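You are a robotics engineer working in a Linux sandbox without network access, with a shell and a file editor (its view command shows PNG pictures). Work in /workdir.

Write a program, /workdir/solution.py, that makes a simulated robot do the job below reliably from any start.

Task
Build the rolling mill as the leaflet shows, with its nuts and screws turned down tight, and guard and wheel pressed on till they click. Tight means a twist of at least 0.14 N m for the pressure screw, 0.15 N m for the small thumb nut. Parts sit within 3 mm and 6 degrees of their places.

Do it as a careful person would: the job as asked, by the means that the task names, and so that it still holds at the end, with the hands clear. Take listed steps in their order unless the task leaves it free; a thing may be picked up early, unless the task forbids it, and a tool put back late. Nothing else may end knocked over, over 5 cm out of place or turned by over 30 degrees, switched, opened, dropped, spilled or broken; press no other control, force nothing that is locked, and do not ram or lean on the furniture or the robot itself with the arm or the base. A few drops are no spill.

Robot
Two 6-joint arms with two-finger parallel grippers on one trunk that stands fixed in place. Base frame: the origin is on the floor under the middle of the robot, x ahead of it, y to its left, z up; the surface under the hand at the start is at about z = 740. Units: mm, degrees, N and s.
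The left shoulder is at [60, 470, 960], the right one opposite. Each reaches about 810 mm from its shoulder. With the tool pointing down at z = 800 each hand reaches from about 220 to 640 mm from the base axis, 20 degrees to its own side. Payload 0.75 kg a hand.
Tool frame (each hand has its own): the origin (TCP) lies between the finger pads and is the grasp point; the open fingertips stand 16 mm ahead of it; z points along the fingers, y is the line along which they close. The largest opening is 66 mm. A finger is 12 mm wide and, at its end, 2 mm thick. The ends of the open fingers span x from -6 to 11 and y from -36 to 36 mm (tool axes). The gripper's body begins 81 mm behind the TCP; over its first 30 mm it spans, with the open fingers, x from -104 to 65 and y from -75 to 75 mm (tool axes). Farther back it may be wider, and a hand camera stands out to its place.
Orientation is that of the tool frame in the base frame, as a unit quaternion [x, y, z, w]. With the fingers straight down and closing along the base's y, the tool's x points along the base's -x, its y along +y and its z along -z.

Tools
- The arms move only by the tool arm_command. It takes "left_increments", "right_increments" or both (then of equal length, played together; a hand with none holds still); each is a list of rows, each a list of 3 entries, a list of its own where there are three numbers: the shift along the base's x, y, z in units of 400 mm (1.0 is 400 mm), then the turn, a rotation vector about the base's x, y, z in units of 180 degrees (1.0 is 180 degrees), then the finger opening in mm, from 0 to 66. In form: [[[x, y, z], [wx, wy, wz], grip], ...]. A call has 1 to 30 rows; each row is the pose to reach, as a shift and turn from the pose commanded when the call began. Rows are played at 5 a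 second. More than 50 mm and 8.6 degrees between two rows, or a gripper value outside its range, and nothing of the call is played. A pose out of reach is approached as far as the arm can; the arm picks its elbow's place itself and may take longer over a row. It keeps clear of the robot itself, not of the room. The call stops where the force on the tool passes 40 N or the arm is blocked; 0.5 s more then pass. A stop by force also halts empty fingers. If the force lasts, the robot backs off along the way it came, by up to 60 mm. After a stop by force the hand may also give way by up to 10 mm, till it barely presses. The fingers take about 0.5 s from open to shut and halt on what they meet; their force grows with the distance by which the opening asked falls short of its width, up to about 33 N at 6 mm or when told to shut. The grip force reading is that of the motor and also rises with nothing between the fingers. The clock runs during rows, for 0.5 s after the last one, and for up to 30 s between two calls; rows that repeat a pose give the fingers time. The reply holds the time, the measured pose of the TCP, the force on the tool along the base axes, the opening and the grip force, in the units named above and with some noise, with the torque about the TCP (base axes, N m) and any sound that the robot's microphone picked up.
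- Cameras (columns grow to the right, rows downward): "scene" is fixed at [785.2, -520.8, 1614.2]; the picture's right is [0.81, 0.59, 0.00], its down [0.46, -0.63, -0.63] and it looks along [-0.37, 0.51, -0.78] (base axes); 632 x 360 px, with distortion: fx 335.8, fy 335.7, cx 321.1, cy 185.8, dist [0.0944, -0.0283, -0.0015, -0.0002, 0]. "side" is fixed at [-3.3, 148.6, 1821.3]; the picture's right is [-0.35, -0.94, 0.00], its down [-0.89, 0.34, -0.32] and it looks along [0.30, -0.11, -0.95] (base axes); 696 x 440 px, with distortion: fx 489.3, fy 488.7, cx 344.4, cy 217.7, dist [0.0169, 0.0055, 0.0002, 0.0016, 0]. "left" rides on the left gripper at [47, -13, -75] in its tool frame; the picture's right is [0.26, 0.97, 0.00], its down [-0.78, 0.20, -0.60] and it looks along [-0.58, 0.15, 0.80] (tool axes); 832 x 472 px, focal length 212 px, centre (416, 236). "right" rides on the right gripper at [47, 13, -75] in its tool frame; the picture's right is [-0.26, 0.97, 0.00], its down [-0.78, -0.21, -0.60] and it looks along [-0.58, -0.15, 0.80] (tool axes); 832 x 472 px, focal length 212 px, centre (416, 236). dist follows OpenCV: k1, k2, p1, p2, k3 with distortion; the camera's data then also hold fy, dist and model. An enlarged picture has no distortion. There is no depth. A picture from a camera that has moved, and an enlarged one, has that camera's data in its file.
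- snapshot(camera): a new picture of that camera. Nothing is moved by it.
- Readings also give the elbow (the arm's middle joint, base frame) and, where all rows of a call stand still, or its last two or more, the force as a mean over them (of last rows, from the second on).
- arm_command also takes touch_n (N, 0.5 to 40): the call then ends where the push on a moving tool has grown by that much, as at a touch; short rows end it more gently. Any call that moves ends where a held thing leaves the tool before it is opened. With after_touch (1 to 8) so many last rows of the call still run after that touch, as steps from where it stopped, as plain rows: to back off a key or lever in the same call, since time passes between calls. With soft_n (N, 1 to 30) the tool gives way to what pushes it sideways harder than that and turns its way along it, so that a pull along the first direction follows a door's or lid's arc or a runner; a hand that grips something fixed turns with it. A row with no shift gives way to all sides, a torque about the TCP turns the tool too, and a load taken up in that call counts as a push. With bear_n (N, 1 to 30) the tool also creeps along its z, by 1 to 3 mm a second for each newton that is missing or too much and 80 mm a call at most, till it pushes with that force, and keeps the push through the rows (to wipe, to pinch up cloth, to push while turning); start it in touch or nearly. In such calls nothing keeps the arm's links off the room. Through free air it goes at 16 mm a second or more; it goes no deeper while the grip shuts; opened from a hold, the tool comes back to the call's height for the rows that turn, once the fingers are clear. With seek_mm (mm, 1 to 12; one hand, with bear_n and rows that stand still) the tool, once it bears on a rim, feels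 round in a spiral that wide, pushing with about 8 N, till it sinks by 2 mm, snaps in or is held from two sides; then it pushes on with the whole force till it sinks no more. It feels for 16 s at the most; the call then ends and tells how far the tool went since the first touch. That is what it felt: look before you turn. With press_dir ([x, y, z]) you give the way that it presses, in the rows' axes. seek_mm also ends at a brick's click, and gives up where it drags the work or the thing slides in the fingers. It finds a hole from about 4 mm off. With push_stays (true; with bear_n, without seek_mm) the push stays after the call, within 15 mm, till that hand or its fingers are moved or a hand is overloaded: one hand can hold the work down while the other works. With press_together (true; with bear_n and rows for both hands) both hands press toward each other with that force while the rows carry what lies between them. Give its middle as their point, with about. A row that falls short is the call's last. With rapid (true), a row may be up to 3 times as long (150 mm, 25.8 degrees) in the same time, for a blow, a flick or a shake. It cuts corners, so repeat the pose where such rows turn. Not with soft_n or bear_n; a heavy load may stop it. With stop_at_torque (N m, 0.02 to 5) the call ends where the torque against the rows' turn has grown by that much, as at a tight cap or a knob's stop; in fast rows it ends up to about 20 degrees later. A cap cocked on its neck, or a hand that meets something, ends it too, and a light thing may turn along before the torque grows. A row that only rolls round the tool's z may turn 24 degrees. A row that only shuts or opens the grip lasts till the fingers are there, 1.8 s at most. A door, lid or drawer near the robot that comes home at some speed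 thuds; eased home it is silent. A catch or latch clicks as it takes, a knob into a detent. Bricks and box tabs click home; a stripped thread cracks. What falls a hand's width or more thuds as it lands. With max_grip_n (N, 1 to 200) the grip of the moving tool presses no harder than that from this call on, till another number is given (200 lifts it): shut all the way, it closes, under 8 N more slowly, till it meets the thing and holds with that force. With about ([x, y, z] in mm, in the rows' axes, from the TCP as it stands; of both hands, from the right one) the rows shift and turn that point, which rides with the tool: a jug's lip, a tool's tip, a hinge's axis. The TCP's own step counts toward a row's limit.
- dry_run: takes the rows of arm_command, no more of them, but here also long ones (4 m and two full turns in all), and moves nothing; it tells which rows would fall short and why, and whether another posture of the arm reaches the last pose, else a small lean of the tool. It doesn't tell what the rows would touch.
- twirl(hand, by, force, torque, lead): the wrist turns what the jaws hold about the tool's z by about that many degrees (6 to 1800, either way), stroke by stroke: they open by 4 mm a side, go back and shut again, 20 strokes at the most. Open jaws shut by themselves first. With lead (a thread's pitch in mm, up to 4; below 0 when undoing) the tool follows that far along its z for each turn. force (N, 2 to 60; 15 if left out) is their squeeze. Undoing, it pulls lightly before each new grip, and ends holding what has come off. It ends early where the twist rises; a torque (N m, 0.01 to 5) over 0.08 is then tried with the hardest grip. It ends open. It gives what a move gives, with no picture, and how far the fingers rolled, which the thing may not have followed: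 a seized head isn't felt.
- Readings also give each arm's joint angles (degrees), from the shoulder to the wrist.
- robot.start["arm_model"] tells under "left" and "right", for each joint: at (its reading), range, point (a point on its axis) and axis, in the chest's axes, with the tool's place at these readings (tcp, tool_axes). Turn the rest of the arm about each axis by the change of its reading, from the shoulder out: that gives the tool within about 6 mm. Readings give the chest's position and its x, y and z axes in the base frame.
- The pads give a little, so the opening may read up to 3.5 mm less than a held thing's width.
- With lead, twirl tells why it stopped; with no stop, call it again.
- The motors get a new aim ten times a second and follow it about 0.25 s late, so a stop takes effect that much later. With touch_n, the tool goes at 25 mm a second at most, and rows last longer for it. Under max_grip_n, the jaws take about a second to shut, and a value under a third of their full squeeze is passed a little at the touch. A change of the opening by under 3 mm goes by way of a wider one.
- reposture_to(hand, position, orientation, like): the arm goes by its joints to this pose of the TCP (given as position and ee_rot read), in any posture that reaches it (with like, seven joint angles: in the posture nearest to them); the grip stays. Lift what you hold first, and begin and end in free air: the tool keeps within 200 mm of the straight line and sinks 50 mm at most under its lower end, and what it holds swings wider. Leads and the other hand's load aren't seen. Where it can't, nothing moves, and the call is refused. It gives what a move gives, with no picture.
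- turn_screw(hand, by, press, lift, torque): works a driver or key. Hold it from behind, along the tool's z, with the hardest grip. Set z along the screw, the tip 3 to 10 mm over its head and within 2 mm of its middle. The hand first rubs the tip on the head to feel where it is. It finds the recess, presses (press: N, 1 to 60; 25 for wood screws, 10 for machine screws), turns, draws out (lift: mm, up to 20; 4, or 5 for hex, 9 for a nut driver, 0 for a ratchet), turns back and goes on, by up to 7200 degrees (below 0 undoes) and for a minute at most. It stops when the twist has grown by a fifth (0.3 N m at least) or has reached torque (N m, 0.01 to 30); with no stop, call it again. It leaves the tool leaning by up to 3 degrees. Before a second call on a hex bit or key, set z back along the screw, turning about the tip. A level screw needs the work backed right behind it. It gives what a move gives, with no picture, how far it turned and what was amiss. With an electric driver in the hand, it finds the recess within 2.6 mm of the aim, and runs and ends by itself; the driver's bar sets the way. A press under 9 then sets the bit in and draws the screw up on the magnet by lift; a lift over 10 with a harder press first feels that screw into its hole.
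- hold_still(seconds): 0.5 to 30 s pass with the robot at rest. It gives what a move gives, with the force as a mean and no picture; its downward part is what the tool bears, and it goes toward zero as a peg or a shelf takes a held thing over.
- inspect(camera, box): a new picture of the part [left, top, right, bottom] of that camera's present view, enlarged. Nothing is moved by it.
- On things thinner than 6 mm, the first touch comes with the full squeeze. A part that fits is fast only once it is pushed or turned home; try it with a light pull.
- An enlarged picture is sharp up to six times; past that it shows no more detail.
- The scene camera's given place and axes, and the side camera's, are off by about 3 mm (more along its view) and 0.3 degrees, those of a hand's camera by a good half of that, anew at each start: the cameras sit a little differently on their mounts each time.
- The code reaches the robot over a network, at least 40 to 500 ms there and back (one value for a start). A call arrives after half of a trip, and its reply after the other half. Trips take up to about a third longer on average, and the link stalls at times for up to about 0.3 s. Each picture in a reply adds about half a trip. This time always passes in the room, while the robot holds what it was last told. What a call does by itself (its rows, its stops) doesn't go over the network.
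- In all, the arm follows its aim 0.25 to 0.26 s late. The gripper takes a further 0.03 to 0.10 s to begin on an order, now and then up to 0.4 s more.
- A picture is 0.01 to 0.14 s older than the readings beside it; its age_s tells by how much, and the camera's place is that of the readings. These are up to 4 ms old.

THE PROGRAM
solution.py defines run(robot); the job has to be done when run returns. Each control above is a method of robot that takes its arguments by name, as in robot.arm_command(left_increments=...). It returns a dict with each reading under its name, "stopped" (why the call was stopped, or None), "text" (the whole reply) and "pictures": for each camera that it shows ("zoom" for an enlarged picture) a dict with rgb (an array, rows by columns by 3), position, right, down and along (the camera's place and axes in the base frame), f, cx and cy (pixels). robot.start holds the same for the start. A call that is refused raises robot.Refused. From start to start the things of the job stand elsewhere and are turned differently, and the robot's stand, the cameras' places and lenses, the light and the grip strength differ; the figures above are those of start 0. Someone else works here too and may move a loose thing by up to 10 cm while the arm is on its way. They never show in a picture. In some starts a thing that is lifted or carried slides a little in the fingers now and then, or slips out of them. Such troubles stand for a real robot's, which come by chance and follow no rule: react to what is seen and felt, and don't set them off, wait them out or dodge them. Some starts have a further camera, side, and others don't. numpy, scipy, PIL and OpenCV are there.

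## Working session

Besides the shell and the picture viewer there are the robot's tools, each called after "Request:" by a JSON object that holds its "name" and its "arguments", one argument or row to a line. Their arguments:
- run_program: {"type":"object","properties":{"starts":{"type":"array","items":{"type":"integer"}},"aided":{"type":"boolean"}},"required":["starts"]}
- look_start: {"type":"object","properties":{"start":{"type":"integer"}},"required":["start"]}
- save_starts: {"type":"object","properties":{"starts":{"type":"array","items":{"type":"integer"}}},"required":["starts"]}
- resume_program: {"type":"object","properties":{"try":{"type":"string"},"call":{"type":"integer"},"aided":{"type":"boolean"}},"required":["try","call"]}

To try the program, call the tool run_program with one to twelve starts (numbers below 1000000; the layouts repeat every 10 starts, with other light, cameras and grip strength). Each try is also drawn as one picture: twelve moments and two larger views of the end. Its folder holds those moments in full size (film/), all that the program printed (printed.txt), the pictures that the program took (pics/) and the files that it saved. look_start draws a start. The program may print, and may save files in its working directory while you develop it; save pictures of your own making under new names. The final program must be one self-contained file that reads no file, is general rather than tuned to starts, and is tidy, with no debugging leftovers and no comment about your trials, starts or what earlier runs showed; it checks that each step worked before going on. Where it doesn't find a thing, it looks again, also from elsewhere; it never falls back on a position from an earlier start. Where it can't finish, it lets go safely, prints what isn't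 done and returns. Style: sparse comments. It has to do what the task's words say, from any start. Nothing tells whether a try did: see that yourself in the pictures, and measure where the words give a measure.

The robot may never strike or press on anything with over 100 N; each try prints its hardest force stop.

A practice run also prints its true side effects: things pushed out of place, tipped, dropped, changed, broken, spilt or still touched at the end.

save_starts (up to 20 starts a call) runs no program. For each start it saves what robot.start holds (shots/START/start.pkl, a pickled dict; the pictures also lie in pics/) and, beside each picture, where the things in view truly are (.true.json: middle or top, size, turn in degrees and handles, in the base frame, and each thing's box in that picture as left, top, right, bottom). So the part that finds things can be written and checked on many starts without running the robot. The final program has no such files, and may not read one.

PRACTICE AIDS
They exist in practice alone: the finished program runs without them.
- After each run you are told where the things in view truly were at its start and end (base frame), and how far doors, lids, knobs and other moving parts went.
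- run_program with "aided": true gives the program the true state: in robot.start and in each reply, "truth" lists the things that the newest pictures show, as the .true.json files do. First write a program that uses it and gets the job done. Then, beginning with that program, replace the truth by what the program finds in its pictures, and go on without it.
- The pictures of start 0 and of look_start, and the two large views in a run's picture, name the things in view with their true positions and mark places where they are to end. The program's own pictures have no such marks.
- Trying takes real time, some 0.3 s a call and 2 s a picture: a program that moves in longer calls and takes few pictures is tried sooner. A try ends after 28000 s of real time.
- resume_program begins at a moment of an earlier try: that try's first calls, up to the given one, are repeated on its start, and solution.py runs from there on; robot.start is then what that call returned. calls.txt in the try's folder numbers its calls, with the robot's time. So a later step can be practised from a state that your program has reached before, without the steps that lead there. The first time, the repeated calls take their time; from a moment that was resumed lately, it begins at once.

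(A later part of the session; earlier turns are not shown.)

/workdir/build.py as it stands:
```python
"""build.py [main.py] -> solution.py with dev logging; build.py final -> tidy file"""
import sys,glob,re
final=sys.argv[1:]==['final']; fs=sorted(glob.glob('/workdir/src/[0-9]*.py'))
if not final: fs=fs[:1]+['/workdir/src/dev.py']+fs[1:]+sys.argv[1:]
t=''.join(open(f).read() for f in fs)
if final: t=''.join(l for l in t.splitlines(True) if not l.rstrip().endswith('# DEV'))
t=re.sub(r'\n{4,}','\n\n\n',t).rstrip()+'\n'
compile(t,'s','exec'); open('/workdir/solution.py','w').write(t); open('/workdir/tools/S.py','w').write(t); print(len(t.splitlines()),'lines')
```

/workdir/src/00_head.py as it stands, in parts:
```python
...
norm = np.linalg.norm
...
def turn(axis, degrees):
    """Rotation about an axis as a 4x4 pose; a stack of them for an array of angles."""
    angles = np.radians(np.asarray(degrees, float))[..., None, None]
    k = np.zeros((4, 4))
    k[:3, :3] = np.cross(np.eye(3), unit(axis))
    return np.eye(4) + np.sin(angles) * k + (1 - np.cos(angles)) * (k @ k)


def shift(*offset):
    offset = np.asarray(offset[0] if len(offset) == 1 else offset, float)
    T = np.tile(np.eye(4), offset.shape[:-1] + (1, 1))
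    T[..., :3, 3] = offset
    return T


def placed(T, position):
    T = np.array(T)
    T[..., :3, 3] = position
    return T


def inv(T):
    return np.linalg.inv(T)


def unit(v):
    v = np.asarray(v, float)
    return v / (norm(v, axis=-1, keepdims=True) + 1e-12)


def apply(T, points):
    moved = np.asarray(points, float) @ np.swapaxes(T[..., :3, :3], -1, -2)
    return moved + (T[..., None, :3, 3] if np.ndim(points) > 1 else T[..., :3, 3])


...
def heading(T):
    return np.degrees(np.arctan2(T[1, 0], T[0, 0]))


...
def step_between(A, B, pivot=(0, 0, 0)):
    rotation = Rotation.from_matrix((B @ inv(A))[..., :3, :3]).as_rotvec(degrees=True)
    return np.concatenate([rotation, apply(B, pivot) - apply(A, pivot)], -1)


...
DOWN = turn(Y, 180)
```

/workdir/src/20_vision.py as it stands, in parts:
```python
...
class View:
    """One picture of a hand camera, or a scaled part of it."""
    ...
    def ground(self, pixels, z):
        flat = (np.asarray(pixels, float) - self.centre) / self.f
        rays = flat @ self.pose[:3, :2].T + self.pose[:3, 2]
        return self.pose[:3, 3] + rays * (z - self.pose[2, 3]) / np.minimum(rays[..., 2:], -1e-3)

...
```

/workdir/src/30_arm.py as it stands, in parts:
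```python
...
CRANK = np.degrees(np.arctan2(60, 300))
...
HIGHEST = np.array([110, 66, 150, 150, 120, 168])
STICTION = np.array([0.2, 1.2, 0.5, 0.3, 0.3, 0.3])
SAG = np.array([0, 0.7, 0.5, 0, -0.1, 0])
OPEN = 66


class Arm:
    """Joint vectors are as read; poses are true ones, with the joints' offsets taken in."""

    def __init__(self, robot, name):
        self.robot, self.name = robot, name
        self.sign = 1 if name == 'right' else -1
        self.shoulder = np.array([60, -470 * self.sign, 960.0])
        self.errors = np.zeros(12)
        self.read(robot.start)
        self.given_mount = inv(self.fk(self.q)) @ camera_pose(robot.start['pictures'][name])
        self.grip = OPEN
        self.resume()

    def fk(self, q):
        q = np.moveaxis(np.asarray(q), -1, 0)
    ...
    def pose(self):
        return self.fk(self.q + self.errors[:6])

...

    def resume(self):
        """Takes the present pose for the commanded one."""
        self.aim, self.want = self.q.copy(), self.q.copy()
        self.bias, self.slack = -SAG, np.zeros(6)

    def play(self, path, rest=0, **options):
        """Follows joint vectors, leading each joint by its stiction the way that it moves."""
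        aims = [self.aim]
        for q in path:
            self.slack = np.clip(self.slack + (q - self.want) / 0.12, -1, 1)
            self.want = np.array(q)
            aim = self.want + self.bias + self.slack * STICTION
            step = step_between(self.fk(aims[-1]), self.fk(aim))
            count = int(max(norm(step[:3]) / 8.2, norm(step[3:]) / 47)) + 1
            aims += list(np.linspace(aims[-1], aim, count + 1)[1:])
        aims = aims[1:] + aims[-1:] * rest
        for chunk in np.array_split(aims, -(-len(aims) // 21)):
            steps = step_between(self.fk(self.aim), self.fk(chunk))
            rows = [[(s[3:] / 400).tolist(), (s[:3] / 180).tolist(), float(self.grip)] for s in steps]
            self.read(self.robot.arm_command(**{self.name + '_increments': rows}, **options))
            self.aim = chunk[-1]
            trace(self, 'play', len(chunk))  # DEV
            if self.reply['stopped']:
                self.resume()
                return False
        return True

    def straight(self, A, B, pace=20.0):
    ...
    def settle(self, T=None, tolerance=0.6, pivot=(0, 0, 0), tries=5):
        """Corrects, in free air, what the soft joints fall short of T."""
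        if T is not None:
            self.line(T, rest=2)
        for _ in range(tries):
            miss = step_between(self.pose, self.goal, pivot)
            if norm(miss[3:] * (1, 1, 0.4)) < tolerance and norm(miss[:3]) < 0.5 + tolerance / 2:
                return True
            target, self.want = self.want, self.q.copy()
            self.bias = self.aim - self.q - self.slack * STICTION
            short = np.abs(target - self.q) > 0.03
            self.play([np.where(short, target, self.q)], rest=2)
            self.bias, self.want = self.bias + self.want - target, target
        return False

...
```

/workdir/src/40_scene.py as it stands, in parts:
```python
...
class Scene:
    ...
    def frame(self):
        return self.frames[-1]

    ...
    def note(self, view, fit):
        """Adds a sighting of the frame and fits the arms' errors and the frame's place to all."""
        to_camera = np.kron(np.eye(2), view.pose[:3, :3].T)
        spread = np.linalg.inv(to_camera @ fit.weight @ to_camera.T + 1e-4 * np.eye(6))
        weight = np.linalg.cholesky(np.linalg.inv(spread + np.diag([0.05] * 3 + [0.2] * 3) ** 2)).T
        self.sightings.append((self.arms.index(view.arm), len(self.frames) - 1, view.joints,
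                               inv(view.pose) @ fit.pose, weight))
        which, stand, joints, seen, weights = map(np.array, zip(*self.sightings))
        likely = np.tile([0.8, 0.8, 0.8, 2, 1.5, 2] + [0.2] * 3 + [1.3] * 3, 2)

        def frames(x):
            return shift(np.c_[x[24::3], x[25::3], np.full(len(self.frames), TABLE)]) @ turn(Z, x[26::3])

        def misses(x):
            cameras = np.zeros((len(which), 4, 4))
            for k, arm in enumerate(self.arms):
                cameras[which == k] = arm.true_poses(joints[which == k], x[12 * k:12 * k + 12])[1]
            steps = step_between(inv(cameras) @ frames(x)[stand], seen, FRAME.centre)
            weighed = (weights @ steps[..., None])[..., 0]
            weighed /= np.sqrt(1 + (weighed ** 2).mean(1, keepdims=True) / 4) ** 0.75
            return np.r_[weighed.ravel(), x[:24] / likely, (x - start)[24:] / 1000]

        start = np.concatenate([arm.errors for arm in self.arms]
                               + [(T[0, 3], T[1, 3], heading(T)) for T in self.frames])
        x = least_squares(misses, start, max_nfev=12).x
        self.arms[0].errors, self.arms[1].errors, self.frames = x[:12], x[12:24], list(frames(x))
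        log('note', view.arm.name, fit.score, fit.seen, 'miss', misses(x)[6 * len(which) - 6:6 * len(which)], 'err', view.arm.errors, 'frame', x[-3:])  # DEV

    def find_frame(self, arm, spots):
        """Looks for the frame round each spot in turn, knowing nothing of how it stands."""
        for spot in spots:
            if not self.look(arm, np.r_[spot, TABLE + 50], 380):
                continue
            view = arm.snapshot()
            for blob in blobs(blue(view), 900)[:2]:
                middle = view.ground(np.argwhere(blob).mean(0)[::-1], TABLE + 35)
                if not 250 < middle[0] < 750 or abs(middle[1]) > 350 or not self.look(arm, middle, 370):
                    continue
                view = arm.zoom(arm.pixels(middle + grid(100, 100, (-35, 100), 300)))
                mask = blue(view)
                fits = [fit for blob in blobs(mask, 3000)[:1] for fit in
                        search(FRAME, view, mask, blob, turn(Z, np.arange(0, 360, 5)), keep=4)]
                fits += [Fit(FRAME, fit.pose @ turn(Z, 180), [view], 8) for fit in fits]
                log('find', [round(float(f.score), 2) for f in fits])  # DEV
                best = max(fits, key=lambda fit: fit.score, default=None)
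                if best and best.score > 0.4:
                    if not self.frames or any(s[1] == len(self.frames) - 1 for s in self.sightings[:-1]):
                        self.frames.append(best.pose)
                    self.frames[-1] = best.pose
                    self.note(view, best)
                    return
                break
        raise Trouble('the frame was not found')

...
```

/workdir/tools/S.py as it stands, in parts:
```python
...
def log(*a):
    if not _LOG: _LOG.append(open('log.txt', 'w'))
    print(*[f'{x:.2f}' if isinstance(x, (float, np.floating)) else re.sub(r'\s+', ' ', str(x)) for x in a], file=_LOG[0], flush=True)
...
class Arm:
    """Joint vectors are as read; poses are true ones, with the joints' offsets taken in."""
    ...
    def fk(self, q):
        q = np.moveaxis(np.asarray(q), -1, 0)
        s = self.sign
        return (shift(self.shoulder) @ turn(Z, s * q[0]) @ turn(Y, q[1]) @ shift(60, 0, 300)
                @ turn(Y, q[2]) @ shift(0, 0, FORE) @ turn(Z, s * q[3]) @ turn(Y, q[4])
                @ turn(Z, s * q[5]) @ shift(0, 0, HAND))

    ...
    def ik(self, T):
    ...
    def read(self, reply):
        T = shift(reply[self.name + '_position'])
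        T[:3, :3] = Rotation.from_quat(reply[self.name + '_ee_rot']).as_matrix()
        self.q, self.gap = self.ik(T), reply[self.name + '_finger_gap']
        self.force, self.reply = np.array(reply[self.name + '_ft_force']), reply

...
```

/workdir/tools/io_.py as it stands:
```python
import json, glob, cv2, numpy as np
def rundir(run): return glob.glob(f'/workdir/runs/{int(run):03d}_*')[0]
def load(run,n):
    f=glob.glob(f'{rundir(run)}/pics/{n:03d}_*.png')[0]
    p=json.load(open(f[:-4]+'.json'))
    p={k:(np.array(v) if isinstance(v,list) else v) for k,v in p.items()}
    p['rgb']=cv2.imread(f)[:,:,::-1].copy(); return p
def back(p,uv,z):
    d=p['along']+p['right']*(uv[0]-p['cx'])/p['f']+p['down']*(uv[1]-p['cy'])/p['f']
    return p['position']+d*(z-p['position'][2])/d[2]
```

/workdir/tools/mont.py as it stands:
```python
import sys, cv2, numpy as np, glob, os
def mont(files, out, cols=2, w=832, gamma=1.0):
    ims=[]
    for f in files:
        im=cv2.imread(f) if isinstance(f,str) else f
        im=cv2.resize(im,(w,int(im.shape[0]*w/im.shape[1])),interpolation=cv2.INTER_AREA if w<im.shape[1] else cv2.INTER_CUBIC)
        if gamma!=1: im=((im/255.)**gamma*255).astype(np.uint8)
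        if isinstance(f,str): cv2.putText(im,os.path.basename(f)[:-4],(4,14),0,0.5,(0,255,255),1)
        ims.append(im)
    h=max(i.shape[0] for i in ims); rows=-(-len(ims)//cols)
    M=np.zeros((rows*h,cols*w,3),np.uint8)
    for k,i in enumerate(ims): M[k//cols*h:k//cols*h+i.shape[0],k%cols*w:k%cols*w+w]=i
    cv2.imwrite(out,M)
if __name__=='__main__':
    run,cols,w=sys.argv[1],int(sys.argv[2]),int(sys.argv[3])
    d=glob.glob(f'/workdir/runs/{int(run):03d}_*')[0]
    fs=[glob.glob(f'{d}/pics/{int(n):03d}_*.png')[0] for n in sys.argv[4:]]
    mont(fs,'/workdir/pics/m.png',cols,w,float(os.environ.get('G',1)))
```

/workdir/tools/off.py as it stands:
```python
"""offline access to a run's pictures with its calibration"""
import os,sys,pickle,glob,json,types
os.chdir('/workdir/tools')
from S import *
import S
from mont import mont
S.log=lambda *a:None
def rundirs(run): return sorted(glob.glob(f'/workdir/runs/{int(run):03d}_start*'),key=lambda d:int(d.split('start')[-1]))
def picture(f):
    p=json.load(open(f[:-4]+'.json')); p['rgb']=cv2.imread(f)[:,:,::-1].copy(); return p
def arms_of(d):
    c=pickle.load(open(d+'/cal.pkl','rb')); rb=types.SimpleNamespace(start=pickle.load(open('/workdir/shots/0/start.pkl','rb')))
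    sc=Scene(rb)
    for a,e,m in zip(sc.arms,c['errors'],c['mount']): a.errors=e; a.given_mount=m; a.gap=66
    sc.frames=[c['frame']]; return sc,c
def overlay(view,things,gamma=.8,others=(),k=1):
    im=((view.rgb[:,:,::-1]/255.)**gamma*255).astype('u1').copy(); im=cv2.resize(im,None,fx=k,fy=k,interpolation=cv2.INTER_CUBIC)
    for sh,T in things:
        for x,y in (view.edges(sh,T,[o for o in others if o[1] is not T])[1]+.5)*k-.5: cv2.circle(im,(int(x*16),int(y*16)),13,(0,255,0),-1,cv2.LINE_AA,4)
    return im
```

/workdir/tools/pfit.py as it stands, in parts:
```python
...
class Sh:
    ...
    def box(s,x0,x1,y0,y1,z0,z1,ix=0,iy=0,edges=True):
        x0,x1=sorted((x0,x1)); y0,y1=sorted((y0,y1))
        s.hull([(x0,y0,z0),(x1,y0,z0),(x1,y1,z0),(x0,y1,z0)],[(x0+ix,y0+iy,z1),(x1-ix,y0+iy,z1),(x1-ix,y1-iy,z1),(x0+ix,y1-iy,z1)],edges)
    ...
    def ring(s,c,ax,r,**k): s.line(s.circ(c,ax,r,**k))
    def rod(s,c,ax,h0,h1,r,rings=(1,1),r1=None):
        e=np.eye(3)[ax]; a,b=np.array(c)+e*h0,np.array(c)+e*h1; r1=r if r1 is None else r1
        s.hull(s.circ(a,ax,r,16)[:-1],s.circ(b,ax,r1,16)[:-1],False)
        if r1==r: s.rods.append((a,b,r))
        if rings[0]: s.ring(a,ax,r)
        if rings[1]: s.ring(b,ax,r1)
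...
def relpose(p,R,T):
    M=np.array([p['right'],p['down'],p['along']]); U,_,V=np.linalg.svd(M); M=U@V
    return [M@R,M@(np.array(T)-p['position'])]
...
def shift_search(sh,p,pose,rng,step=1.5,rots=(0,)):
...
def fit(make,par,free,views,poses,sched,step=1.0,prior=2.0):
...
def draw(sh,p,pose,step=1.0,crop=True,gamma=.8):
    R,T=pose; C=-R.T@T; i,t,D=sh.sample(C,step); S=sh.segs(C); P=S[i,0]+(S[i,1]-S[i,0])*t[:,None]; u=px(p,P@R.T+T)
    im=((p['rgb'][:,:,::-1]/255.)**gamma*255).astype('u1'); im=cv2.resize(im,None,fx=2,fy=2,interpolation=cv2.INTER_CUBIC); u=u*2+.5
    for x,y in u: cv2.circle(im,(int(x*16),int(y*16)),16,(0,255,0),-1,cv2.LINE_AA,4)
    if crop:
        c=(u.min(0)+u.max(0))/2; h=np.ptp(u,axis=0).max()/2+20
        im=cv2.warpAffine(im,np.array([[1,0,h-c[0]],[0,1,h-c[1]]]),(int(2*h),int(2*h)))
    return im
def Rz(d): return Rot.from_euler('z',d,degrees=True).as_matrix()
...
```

View /workdir/pics/m.png

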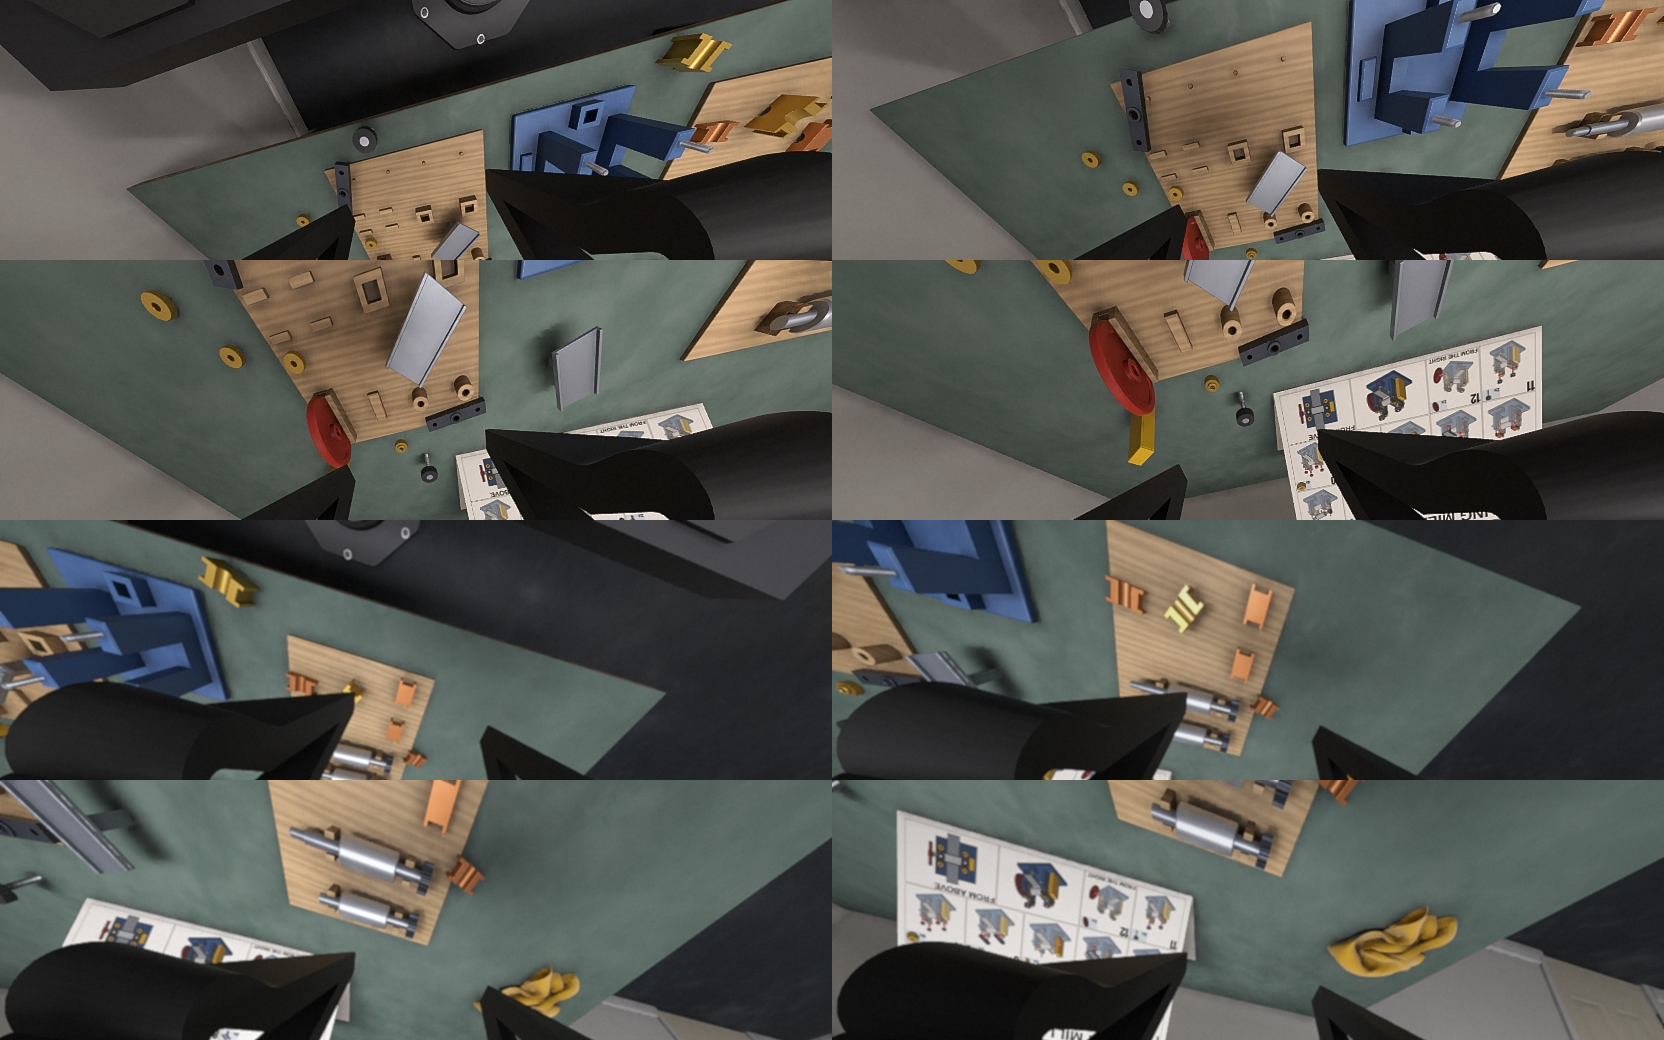

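```bash
cd /workdir && python3 - <<'E'
t=open('src/40_scene.py').read()
t=t.replace('''                    if not self.frames or any(s[1] == len(self.frames) - 1 for s in self.sightings[:-1]):
                        self.frames.append(best.pose)
                    self.frames[-1] = best.pose
''','''                    if not self.frames or arm.errors.any():
                        self.frames.append(best.pose)
''')
t=t.replace("[0.8, 0.8, 0.8, 2, 1.5, 2] + [0.2] * 3 + [1.3] * 3","[1.5, 0.4, 0.6, 3, 1.5, 2.5] + [0.2] * 3 + [1.5] * 3")
a=t.index("        which, stand, joints, seen, weights"); 
t=t[:a]+"        self.adjust()\n        log('note', view.arm.name, fit.score, fit.seen, 'miss', self.miss, 'err', view.arm.errors, 'frame', self.frame[:2, 3], heading(self.frame))  # DEV\n\n    def adjust(self):\n"+t[a:]
a=t.index("        log('note', view.arm.name, fit.score, fit.seen, 'miss', misses"); b=t.index('\n',a)
t=t[:a]+"        self.miss = misses(x)[:6 * len(which)].reshape(-1, 6).std(1).round(1)[-12:]  # DEV"+t[b:]
t=t.replace("keep=4)]","keep=3)]")
open('src/40_scene.py','w').write(t)
E
python3 build.py; cd tools; cat >> off.py <<'E'
def truth(n):
    o={}
    for f in glob.glob(f'/workdir/shots/{n%10}/pics/*.true.json'):
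        j=json.load(open(f)); j=j['things'] if isinstance(j,dict) and 'things' in j else j
        for t in j: o[(t['name'],tuple(t.get('middle') or t.get('top')))]=t
    return list(o.values())
E
head -c 700 ../shots/0/pics/000_side.true.json; cat > t3.py <<'E'
from off import *
for d in rundirs(8):
    sc,c=arms_of(d); sc.frames=[c['frame']]; sc.sightings=[(s[0],0,*s[2:]) for s in c['sight']]; sc.adjust(); sc.adjust()
    c['errors']=[a.errors for a in sc.arms]; c['frame']=sc.frame; pickle.dump(c,open(d+'/cal.pkl','wb'))
    t=[x for x in truth(int(d.split('start')[-1])) if 'frame' in x['name']][0]
    print(apply(sc.frame,(-12,0,70))-t['middle'],round(heading(sc.frame),1),sc.miss,sc.arms[0].errors[:6],sc.arms[1].errors[:6])
E
python3 t3.py
```

```text
816 lines
{"time_s": 0.0, "things": [{"name": "mill frame", "centre": [461.0, 80.0, 810.0], "size": [152.0, 152.0, 141.0], "yaw": 145.0, "tilt": 0, "foot_top_z": [740.0, 881.0], "box": [275, 137, 343, 217]}, {"name": "long roller", "centre": [509.0, 310.0, 773.0], "size": [32.0, 32.0, 161.0], "yaw": 0.0, "tilt": 90, "foot_top_z": [755.0, 791.0], "box": [165, 177, 230, 208]}, {"name": "short roller", "centre": [572.0, 324.0, 773.0], "size": [32.0, 32.0, 134.0], "yaw": 0.0, "tilt": 90, "foot_top_z": [755.0, 791.0], "box": [159, 156, 218, 185]}, {"name": "half bearing", "centre": [308.0, 93.0, 748.0], "size": [25.0, 42.0, 16.0], "yaw": 89.0, "tilt": 0, "foot_top_z": [740.0, 756.0], "box": [312, 228, 329,Traceback (most recent call last):
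  File "/workdir/tools/t3.py", line 5, in <module>
    t=[x for x in truth(int(d.split('start')[-1])) if 'frame' in x['name']][0]
                  ~~~~~^^^^^^^^^^^^^^^^^^^^^^^^^^^
  File "/workdir/tools/off.py", line 25, in truth
    for t in j: o[(t['name'],tuple(t.get('middle') or t.get('top')))]=t
                             ~~~~~^^^^^^^^^^^^^^^^^^^^^^^^^^^^^^^^^
TypeError: 'NoneType' object is not iterable
```

```bash
cd /workdir/tools && sed -i "s/tuple(t.get('middle') or t.get('top'))/tuple(t['centre'])/" off.py && sed -i "s/t\['middle'\]/t['centre']/" t3.py && python3 t3.py; python3 - <<'E'
from off import *
seen={}
for n in range(10):
    for t in truth(n): seen.setdefault(t['name'],set()).add(tuple(t['size']))
print(seen)
# friction bands
for d in rundirs(8)[:6]:
    c=pickle.load(open(d+'/cal.pkl','rb'))
    for side in('left','right'):
        T=[t for t in c['trace'] if t[0]==side]; nxt=[i for i,t in enumerate(T) if i+1==len(T) or T[i+1][1]-t[1]>T[i+1][2]*.2+.95]
        e=np.array([T[i][3]-T[i][4] for i in nxt]); s=np.array([T[i][6] for i in nxt])
        print(side[0],len(e),' '.join(f'[{np.median(e[s[:,j]>.9,j]):.1f} {np.median(e[s[:,j]<-.9,j]):.1f}]' for j in range(6)),'miss sd',np.array([T[i][3]-T[i][5] for i in nxt]).std(0))
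E
```

```text
[4.41 2.57 0.  ] 145.3 [0.5 0.8 0.4 0.5 0.9 0.5 1.2 0.7 1.2 0.9] [-0.33 -0.01  0.02  0.26 -0.87 -2.68] [ 1.4   0.16 -0.38 -2.34 -2.58  1.27]
[ 3.91 -3.53  0.  ] -90.1 [0.4 1.  0.4 0.6 0.8 0.7 0.5 0.8 1.  1.4 0.6] [-0.95 -0.02  0.06  3.41 -1.47 -0.23] [-0.13  0.02  0.38 -1.03 -0.78 -1.3 ]
[ 1.1  -2.04  0.  ] -94.4 [0.7 0.5 0.3 0.6 0.4 0.5 0.5 0.8] [-0.53  0.34 -0.6   2.01  0.44  1.41] [ 0.77  0.15  0.06 -2.74 -0.3   3.2 ]
[ 1.22 -1.26  0.  ] 90.0 [0.2 0.2 0.2 0.4 0.4 0.5 0.5 0.6] [-0.14 -0.11 -0.25  0.57  0.05  3.98] [ 0.66  0.22 -0.25 -1.96 -0.42 -2.29]
[1.75 3.69 0.  ] -87.7 [0.4 0.4 0.4 0.6 0.6 1.  0.6 0.5 1.4] [ 0.44  0.07  0.2  -2.31  0.14  2.13] [ 2.28  0.07 -0.   -4.31 -1.99  1.04]
[-0.54 -0.54  0.  ] 98.0 [0.7 3.4 0.4 0.6 0.5 1.  2.1 0.9 1.1 0.4] [-0.85  0.03  0.1   2.48  0.06 -1.66] [ 0.07  0.03  0.18 -0.5  -0.15 -2.46]
[-2.12  1.68  0.  ] 90.5 [1.2 2.6 0.7 1.7 2.1 1.1 0.7 1.9 1.  1.1] [ 0.78  0.24  0.16 -3.24  1.32  1.86] [ 3.18  0.52 -0.18 -6.74 -1.13  0.37]
[6.07 0.92 0.  ] -93.4 [0.6 0.8 0.4 0.9 0.9 0.4 0.7 0.6 0.5 0.7] [-1.26 -0.21  0.41  2.76 -1.55 -0.05] [-1.18 -0.14 -0.02  3.68 -1.36 -1.36]
[-1.52  5.29  0.  ] -117.7 [1.1 0.8 1.1 1.2 1.  0.6 0.7 0.3 1.2 1.4] [ 0.87  0.41 -0.09 -4.42  1.2   0.11] [ 0.26 -0.05  0.13  0.94 -1.47 -2.6 ]
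[ 1.58 -2.02  0.  ] 138.3 [0.4 1.1 0.4 0.8 0.7 0.8 0.7 0.5 0.4] [-0.7  -0.1  -0.04  2.42 -0.55 -1.51] [ 0.2   0.29 -0.2  -1.15 -0.13  0.04]
{'mill frame': {(152.0, 152.0, 141.0)}, 'long roller': {(32.0, 32.0, 161.0)}, 'short roller': {(32.0, 32.0, 134.0)}, 'half bearing': {(25.0, 42.0, 16.0)}, 'double bearing': {(25.0, 42.0, 33.0)}, 'feed table': {(44.0, 80.0, 66.0)}, 'cheek yoke': {(20.0, 92.0, 18.0)}, 'pressure screw': {(30.0, 30.0, 61.0)}, 'small thumb nut': {(22.0, 22.0, 15.0)}}
l 12 [-0.4 -0.1] [-0.7 0.8] [-0.6 0.2] [0.7 0.5] [0.7 0.8] [-0.6 -0.2] miss sd [0.45 0.98 1.05 0.79 1.1  0.68]
r 18 [-0.5 -0.3] [-0.6 1.1] [-0.2 0.6] [1.3 0.9] [0.4 0.8] [-1.0 -1.2] miss sd [0.37 0.88 0.96 0.84 1.01 0.79]
l 13 [-0.2 -0.1] [-0.5 1.1] [-1.4 0.1] [0.6 0.8] [0.3 1.1] [-0.7 -0.3] miss sd [0.48 1.3  1.69 0.77 1.5  0.73]
r 12 [-0.2 -0.2] [-0.6 0.9] [-0.4 0.8] [0.7 0.5] [0.2 0.2] [-0.4 -0.3] miss sd [0.42 0.85 1.16 0.58 1.12 0.61]
l 12 [-0.3 -0.4] [-0.7 1.4] [-1.1 -0.0] [0.6 0.9] [1.1 0.9] [-0.7 -0.2] miss sd [0.41 0.73 0.86 0.91 1.05 0.86]
r 12 [-0.4 -0.3] [-0.6 1.0] [-0.7 0.3] [0.9 1.0] [0.5 0.6] [-0.7 -0.5] miss sd [0.24 0.72 0.97 0.68 1.25 0.69]
l 12 [-0.5 -0.1] [-1.0 1.3] [-1.3 0.3] [0.7 0.8] [0.4 0.8] [-0.9 -0.3] miss sd [0.46 0.62 0.92 0.34 1.05 0.48]
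r 12 [-0.3 -0.0] [-0.8 1.3] [-0.7 0.6] [0.4 0.4] [-0.1 0.5] [-0.3 -0.1] miss sd [0.27 0.87 0.87 0.61 1.07 0.51]
l 12 [-0.4 -0.2] [-0.6 1.1] [-1.5 -0.1] [0.8 1.0] [0.8 0.9] [-0.9 -0.5] miss sd [0.37 0.75 0.88 0.66 1.21 0.52]
r 12 [-0.2 -0.0] [-0.5 1.3] [-0.3 1.0] [0.3 0.4] [0.1 0.3] [-0.2 -0.3] miss sd [0.29 0.95 0.69 0.58 0.78 0.48]
l 8 [-0.1 -0.4] [-0.3 1.3] [-0.3 -0.1] [0.8 0.3] [0.6 0.4] [-0.6 -0.6] miss sd [0.46 0.75 0.78 0.82 1.   0.73]
r 7 [-0.2 -0.7] [-0.2 1.3] [-1.5 0.3] [0.9 0.1] [0.1 1.4] [0.2 -1.2] miss sd [0.59 1.03 1.19 1.2  1.34 1.08]
```

```bash
cd /workdir/tools && cat > t4.py <<'E'
from off import *
for d in rundirs(8)[:4]:
    n=int(d.split('start')[-1]); c=pickle.load(open(d+'/cal.pkl','rb')); rb=types.SimpleNamespace(start=pickle.load(open(f'/workdir/shots/{n}/start.pkl','rb')))
    calls=[l.split() for l in open(d+'/calls.txt')]; ok={float(a[1]) for a,b in zip(calls,calls[1:]) if a[3]=='arm_command' and b[3]!='arm_command'}
    for side in('left','right'):
        a=Arm(rb,side); T=[t for t in c['trace'] if t[0]==side and min(abs(t[1]-o) for o in ok)<.11]
        q=np.array([t[3] for t in T]); aim=np.array([t[4] for t in T]); s=np.array([t[6] for t in T])
        def res(x):
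            C=shift(x[:3])@a.fk(aim)@turn(x[3:6]+1e-9,norm(x[3:6])); return np.r_[(q-a.ik(C)+s*x[6:12]-x[12:18]).ravel(),x[:3]/30,x[3:6]/10,x[12:]/3]
        r=least_squares(res,np.zeros(18)); x=r.x
        print(n,side[0],len(T),'dp',x[:3],'dR',x[3:6],'DOWN',step_between(np.eye(4),placed(inv(a.fk(a.q))@DOWN,0))[:3],'half',x[6:12],'c',x[12:],'sd',r.fun[:6*len(T)].reshape(-1,6).std(0))
        if n==0 and side=='right':
            for t in T: print('   ',t[3].round(0),t[6].round(0),(t[3]-t[4]).round(1))
E
python3 t4.py
```

```text
0 l 10 dp [ 1.15 -0.5  10.64] dR [ 0.94 -0.89  0.05] DOWN [ 0.57 -0.46 -0.  ] half [0.15 1.07 0.52 0.07 0.3  0.06] c [ 0.03  1.14  0.79  0.04 -0.26 -0.  ] sd [0.07 0.12 0.17 0.23 0.22 0.2 ]
0 r 16 dp [ 0.8  -0.18  8.05] dR [-0.83 -0.8   0.02] DOWN [-0.46 -0.34  0.  ] half [0.16 0.87 0.46 0.12 0.25 0.18] c [ 0.04  0.88  0.86  0.01 -0.15  0.  ] sd [0.07 0.28 0.2  0.22 0.19 0.19]
    [ 49.   9.  88.  10.  48. -16.] [ 1.  1. -1.  1. -1. -1.] [-0.5 -0.2  0.3  1.2  0.9 -1. ]
    [ 46.   1. 103.  14.  42. -21.] [-1. -1.  1.  1. -1. -1.] [-0.5  1.2 -0.2  2.1  0.8 -1.9]
    [ 40.   5.  94.  17.  48. -28.] [-1.  1. -1.  1.  1. -1.] [-0.4 -0.5  0.8  1.4  0.2 -1.3]
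    [ 48.   1. 102.  12.  42. -19.] [ 1. -1.  1. -1. -1.  1.] [-0.8  1.1 -0.2  1.9  1.  -1.9]
    [ 49.  -6. 106.  10.  45. -16.] [ 1. -1.  1. -1.  1.  1.] [-0.8  1.3 -0.6  1.9  0.7 -1.8]
    [ 47.  -1. 105.  14.  41. -21.] [-1.  1. -1.  1. -1. -1.] [-0.5 -0.6  0.6  2.   1.1 -2. ]
    [ 45.  17.  76.  -3.  51. -24.] [-1.  1. -1. -1.  1. -1.] [-0.3 -0.3  0.4  1.9  0.4 -1.2]
    [ 50.  22.  65.   6.  70. -11.] [ 1.  1. -1.  1.  1.  1.] [-0.6 -0.2  0.4  1.3  0.3 -1. ]
    [ 68.  27.  73. -30.  60.  92.] [ 1.  1.  1. -1. -1.  1.] [-0.1 -0.6  0.8 -0.4 -0.2  0.2]
    [ 63.  41.  61. -27.  56.  53.] [-1.  1. -1.  1. -1. -1.] [ 0.1 -0.9  1.9 -0.1 -0.8  0.3]
    [ 39.  33.  67.  31.  58. -23.] [-1. -1.  1.  1. -0. -1.] [-0.1  1.9  0.1  0.7  0.1 -0.2]
    [  54.   32.   53.    5.   77. -128.] [ 1. -1. -1. -1.  1. -1.] [-0.4  3.7 -2.8  0.4  3.6  0.2]
    [ 35. -13. 115.   2.  79.  34.] [-1. -1.  1. -1.  1.  1.] [-0.2  0.2 -0.4  0.2  0.3 -0.5]
    [25.  7. 93.  2. 82. 23.] [-1.  1. -1. -1.  1. -1.] [-0.1 -1.1  1.1  0.2 -0.5 -0.2]
    [24. 12. 88. -3. 70. 24.] [-1.  1. -1. -1. -1.  1.] [-0.2 -0.7  0.7  0.9  0.1 -0.7]
    [ 27.   4. 103. -17.  48.  35.] [ 1. -1.  1. -1. -1.  1.] [-0.4  0.9  0.1  1.1 -0.2 -1.2]
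1 l 11 dp [-0.42 -0.39 11.42] dR [ 0.96 -0.8  -0.  ] DOWN [ 0.46 -0.57 -0.  ] half [0.17 0.88 0.25 0.15 0.27 0.14] c [ 0.1   1.36  0.39 -0.04 -0.2   0.  ] sd [0.13 0.21 0.28 0.19 0.22 0.23]
1 r 10 dp [-1.87 -0.   11.42] dR [-0.85 -0.7  -0.17] DOWN [-0.46 -0.34  0.11] half [0.1  1.04 0.48 0.15 0.14 0.03] c [-0.14  1.54  0.66  0.08 -0.61 -0.02] sd [0.2  0.31 0.13 0.2  0.13 0.24]
2 l 10 dp [ 0.57  0.8  11.45] dR [ 0.94 -0.76 -0.14] DOWN [ 0.57 -0.34 -0.11] half [0.01 1.06 0.45 0.3  0.33 0.02] c [ 0.12  1.42  0.51 -0.12 -0.3   0.01] sd [0.13 0.17 0.17 0.2  0.19 0.28]
2 r 10 dp [-0.78 -0.3   8.93] dR [-0.97 -0.72 -0.11] DOWN [-0.57 -0.46  0.  ] half [0.15 0.91 0.35 0.15 0.2  0.01] c [-0.05  1.38  0.05  0.17  0.16 -0.01] sd [0.09 0.31 0.2  0.21 0.15 0.19]
3 l 10 dp [-0.14  1.67 10.57] dR [ 0.9  -0.54 -0.28] DOWN [ 0.46 -0.34 -0.23] half [0.17 1.27 0.46 0.22 0.2  0.2 ] c [ 0.19  1.37  0.65 -0.01 -0.36  0.02] sd [0.11 0.21 0.25 0.22 0.13 0.14]
3 r 10 dp [-0.56 -0.61  9.06] dR [-0.71 -1.01  0.19] DOWN [-0.34 -0.46  0.23] half [0.09 1.12 0.43 0.04 0.33 0.11] c [ 0.08  1.49  0.21 -0.03  0.07  0.02] sd [0.1  0.24 0.17 0.13 0.09 0.11]
```

```bash
cd /workdir/tools && cat > t4.py <<'E'
from off import *
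D=[]
for d in rundirs(8):
    n=int(d.split('start')[-1]); c=pickle.load(open(d+'/cal.pkl','rb')); rb=types.SimpleNamespace(start=pickle.load(open(f'/workdir/shots/{n}/start.pkl','rb')))
    calls=[l.split() for l in open(d+'/calls.txt')]; ok={float(a[1]) for a,b in zip(calls,calls[1:]) if a[3]=='arm_command' and b[3]!='arm_command'}
    for side in('left','right'):
        a=Arm(rb,side); T=[t for t in c['trace'] if t[0]==side and min(abs(t[1]-o) for o in ok)<.11]
        D.append((a,*[np.array([t[k] for t in T]) for k in(3,4,6)]))
def feats(q):
    r=np.radians; up=np.sin(r(q[...,1]+11.3)); fo=np.sin(r(q[...,1]+q[...,2])); p=r(q[...,1]+q[...,2])
    hand=np.sin(p)*np.cos(r(q[...,4]))+np.cos(p)*np.sin(r(q[...,4]))*np.cos(r(q[...,3]))
    return up,fo,hand,-np.sin(p)*np.sin(r(q[...,3]))*np.sin(r(q[...,4]))
def sag(q,x):
    up,fo,hand,side=feats(q); z=0*up
    return np.stack([z,x[0]+x[1]*up+x[2]*hand,x[3]+x[4]*fo+x[5]*hand,x[6]*side,x[7]+x[8]*hand,z],-1)
def res(x):
    o=[]
    for a,q,aim,s in D:
        A0=a.fk(a.q); A1=a.fk(a.q-sag(a.q,x)-[0,x[15],x[16],0,x[17],0]); C=shift(A1[:3,3]-A0[:3,3])@a.fk(aim)@placed(inv(A0)@A1,0)
        half=x[9:15]+np.c_[0*q[:,0],x[18]*feats(q)[0],np.zeros((len(q),4))]
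        o.append(q-a.ik(C)+s*half-sag(q,x))
    return np.concatenate(o).ravel()
r=least_squares(res,np.zeros(19),loss='soft_l1',f_scale=.2); x=r.x
print('sag',x[:9],'half',x[9:15],x[18],'init',x[15:18]); e=r.fun.reshape(-1,6); print(len(e),np.percentile(abs(e),[50,90,98],axis=0))
E
python3 t4.py
```

```text
sag [ 0.89  0.87  0.14  0.81 -0.48  0.03  0.46 -0.05  0.12] half [0.13 0.85 0.44 0.09 0.23 0.15] 0.46711940735548535 init [-0.31 -0.02 -0.05]
207 [[0.09 0.1  0.18 0.15 0.15 0.16]
 [0.24 0.27 0.41 0.37 0.39 0.44]
 [0.35 0.43 0.71 0.58 0.57 0.63]]
```

```bash
cd /workdir && python3 - <<'E'
t=open('src/30_arm.py').read()
t=t.replace('''STICTION = np.array([0.2, 1.2, 0.5, 0.3, 0.3, 0.3])
SAG = np.array([0, 0.7, 0.5, 0, -0.1, 0])
OPEN = 66
''','''OPEN = 66


def lead(q, slack):
    """How far a soft joint's command must lie ahead of it: its stiction, less its sag."""
    load = np.sin(np.radians(q[1] + CRANK))
    stiction = np.array([0.13, 0.85 + 0.47 * load, 0.44, 0.1, 0.23, 0.15])
    return slack * stiction - (0, 0.9 + 0.9 * load, 0.35, 0, 0, 0)
''')
t=t.replace('''        self.grip = OPEN
        self.resume()
''','''        self.grip = OPEN
        self.slack, self.trim = np.zeros(6), np.zeros(6)
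        self.want, self.aim = self.q, self.q + lead(self.q, self.slack)
''')
a=t.index('    def resume(self)'); b=t.index('    def play(')
t=t[:a]+t[b:]
t=t.replace("aim = self.want + self.bias + self.slack * STICTION","aim = self.want + self.trim + lead(q, self.slack)")
t=t.replace("                self.resume()\n","                self.aim, self.trim = self.q, np.zeros(6)\n                self.want = self.q - lead(self.q, self.slack)\n")
a=t.index('            target, self.want = self.want'); b=t.index('        return False\n\n    def jaws')
t=t[:a]+'''            target, short = self.want, self.want - self.q
            self.trim = self.trim + short
            self.want = np.where(np.abs(short) > 0.04, self.q, target)
            self.play([target], rest=2)
'''+t[b:]
open('src/30_arm.py','w').write(t)
E
python3 build.py
cd tools; cat >> off.py <<'E'
def view_of(run,n,arm):
    return View(picture(glob.glob(f'{rundirs(run)[0]}/pics/{n:03d}_*.png')[0]),arm)
def tri(*obs):
    A=np.zeros((3,3)); b=np.zeros(3)
    for v,uv in obs:
        d=unit(v.ground(uv,0)-v.pose[:3,3]); M=np.eye(3)-np.outer(d,d); A+=M; b+=M@v.pose[:3,3]
    return np.linalg.solve(A,b)
E
cat > t5.py <<'E'
from off import *
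sc,c=arms_of(rundirs(8)[0]); L,R=sc.arms
a,b=view_of(5,106,R),view_of(5,109,R)
for p,q in(((206,368),(133,279)),((285,385),(213,343)),((281,403),(203,351)),((200,385),(96,291)),((212,250),(135,107)),((280,275),(206,190))): print(tri((a,p),(b,q)),a.ground(p,740))
w=[view_of(5,n,R) for n in(187,191,196)]
print(w[1].pose[:3,3],w[2].pose[:3,3],w[0].pose[:3,3])
print(tri((w[1],(418,184)),(w[2],(480,294)),(w[0],(470,175))))
E
python3 t5.py
```

```text
817 lines
[586.59  26.63 842.1 ] [718.58  60.58 740.  ]
[583.65  75.22 841.06] [709.21 134.64 740.  ]
[589.48  74.32 848.22] [740.91 144.32 740.  ]
[606.73  28.66 840.45] [747.19  63.1  740.  ]
[588.08  27.5  743.52] [590.96  28.22 740.  ]
[584.79  74.61 741.95] [586.36  75.34 740.  ]
[ 461.34 -236.02  941.3 ] [ 516.11 -442.33  949.2 ] [ 554.86 -319.73  995.62]
[ 577.37 -300.43  789.26]
```

```bash
cd /workdir/tools && cat > fit_b.py <<'E'
import off, numpy as np
from pfit import *; from mont import mont
sc,c=off.arms_of(off.rundirs(8)[0])
def cal(n,arm=1):
    p=load(5,n); v=off.View(p,sc.arms[arm]); p['position']=v.pose[:3,3]; p['right'],p['down'],p['along']=v.pose[:3,:3].T; return p
def guard(d,w,h,t,tb,tr):
    s=Sh(); s.box(-d,-d+tb,-w+t,w-t,0,h-tr); s.box(-d,0,-w,w,h-tr,h)
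    for a in(1,-1): s.box(-d,0,a*(w-t),a*w,0,h-tr)
    return s
def wheel(r,rw,ch,ri,web,hr,h0,h1,b0,b1):
    s=Sh(); o=(0,0,0); s.rod(o,0,-rw+ch,rw-ch,r); s.rod(o,0,-web,web,r-ch,(0,0)); s.rod(o,0,-h0,h1,hr)
    for a in(1,-1): s.ring((a*rw,0,0),0,r-ch); s.ring((a*rw,0,0),0,ri); s.ring((a*web,0,0),0,hr)
    s.ring((-h0,0,0),0,b0); s.ring((h1,0,0),0,b1)
    return s
def run(make,par,fixed,ns,R,T,name,rng=50,rots=(-4,0,4)):
    V=[cal(n) for n in ns]
    poses=[shift_search(make(**par),p,relpose(p,R,T),rng,1,rots) for p in V]
    print(name,end=' '); fit(make,par,[],V,poses,[(24,6,0),(16,4,0),(10,3,0)],.7)
    par=fit(make,par,[k for k in par if k not in fixed],V,poses,[(24,6,1),(16,4,1),(12,3,1),(8,2,1),(6,1.2,1),(4,.8,1),(4,.7,1)],.5,3)
    for n,p,po in zip(ns,V,poses):
        M=np.array([p['right'],p['down'],p['along']]); print('  ',n,(p['position']+M.T@po[1]).round(1),Rot.from_matrix(M.T@po[0]).as_euler('xyz',degrees=True).round(1))
    return [draw(make(**par),p,po,1.2,gamma=.6) for p,po in zip(V,poses)]
if __name__=='__main__':
    ims=run(guard,dict(d=20,w=25,h=101,t=2,tb=2,tr=2),['h'],[106,109,113],Rz(184),[586,51,740],'guard')
    ims+=run(wheel,dict(r=45,rw=5,ch=1,ri=37,web=3,hr=10,h0=6,h1=10,b0=5.5,b1=5.2),['r'],[187,191,196],Rz(-90),[578,-320,795],'wheel',120)
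    mont(ims,'../pics/m.png',3,560)
E
python3 fit_b.py
```

```text
guard  inl 0.86 rms 2.53
d=19.88 w=22.50 t=-0.09 tb=3.20 tr=1.87 inl 0.62 rms 0.69
   106 [572.6  45.8 757.5] [  -1.3    5.6 -164. ]
   109 [584.8  48.8 744.9] [  -1.     0.9 -175.8]
   113 [556.2  44.9 751.3] [   2.2   -0.8 -176.5]
wheel  inl 0.79 rms 2.92
rw=5.45 ch=-0.00 ri=37.05 web=3.00? hr=11.62 h0=6.16 h1=8.63 b0=5.62 b1=5.56 inl 0.48 rms 0.75
   187 [ 583.3 -308.   724.5] [  4.9   3.2 -86. ]
   191 [ 572.1 -303.8  801. ] [  1.3  -3.7 -90. ]
   196 [ 571.2 -304.9  804.6] [ -0.9   4.7 -87.3]
```

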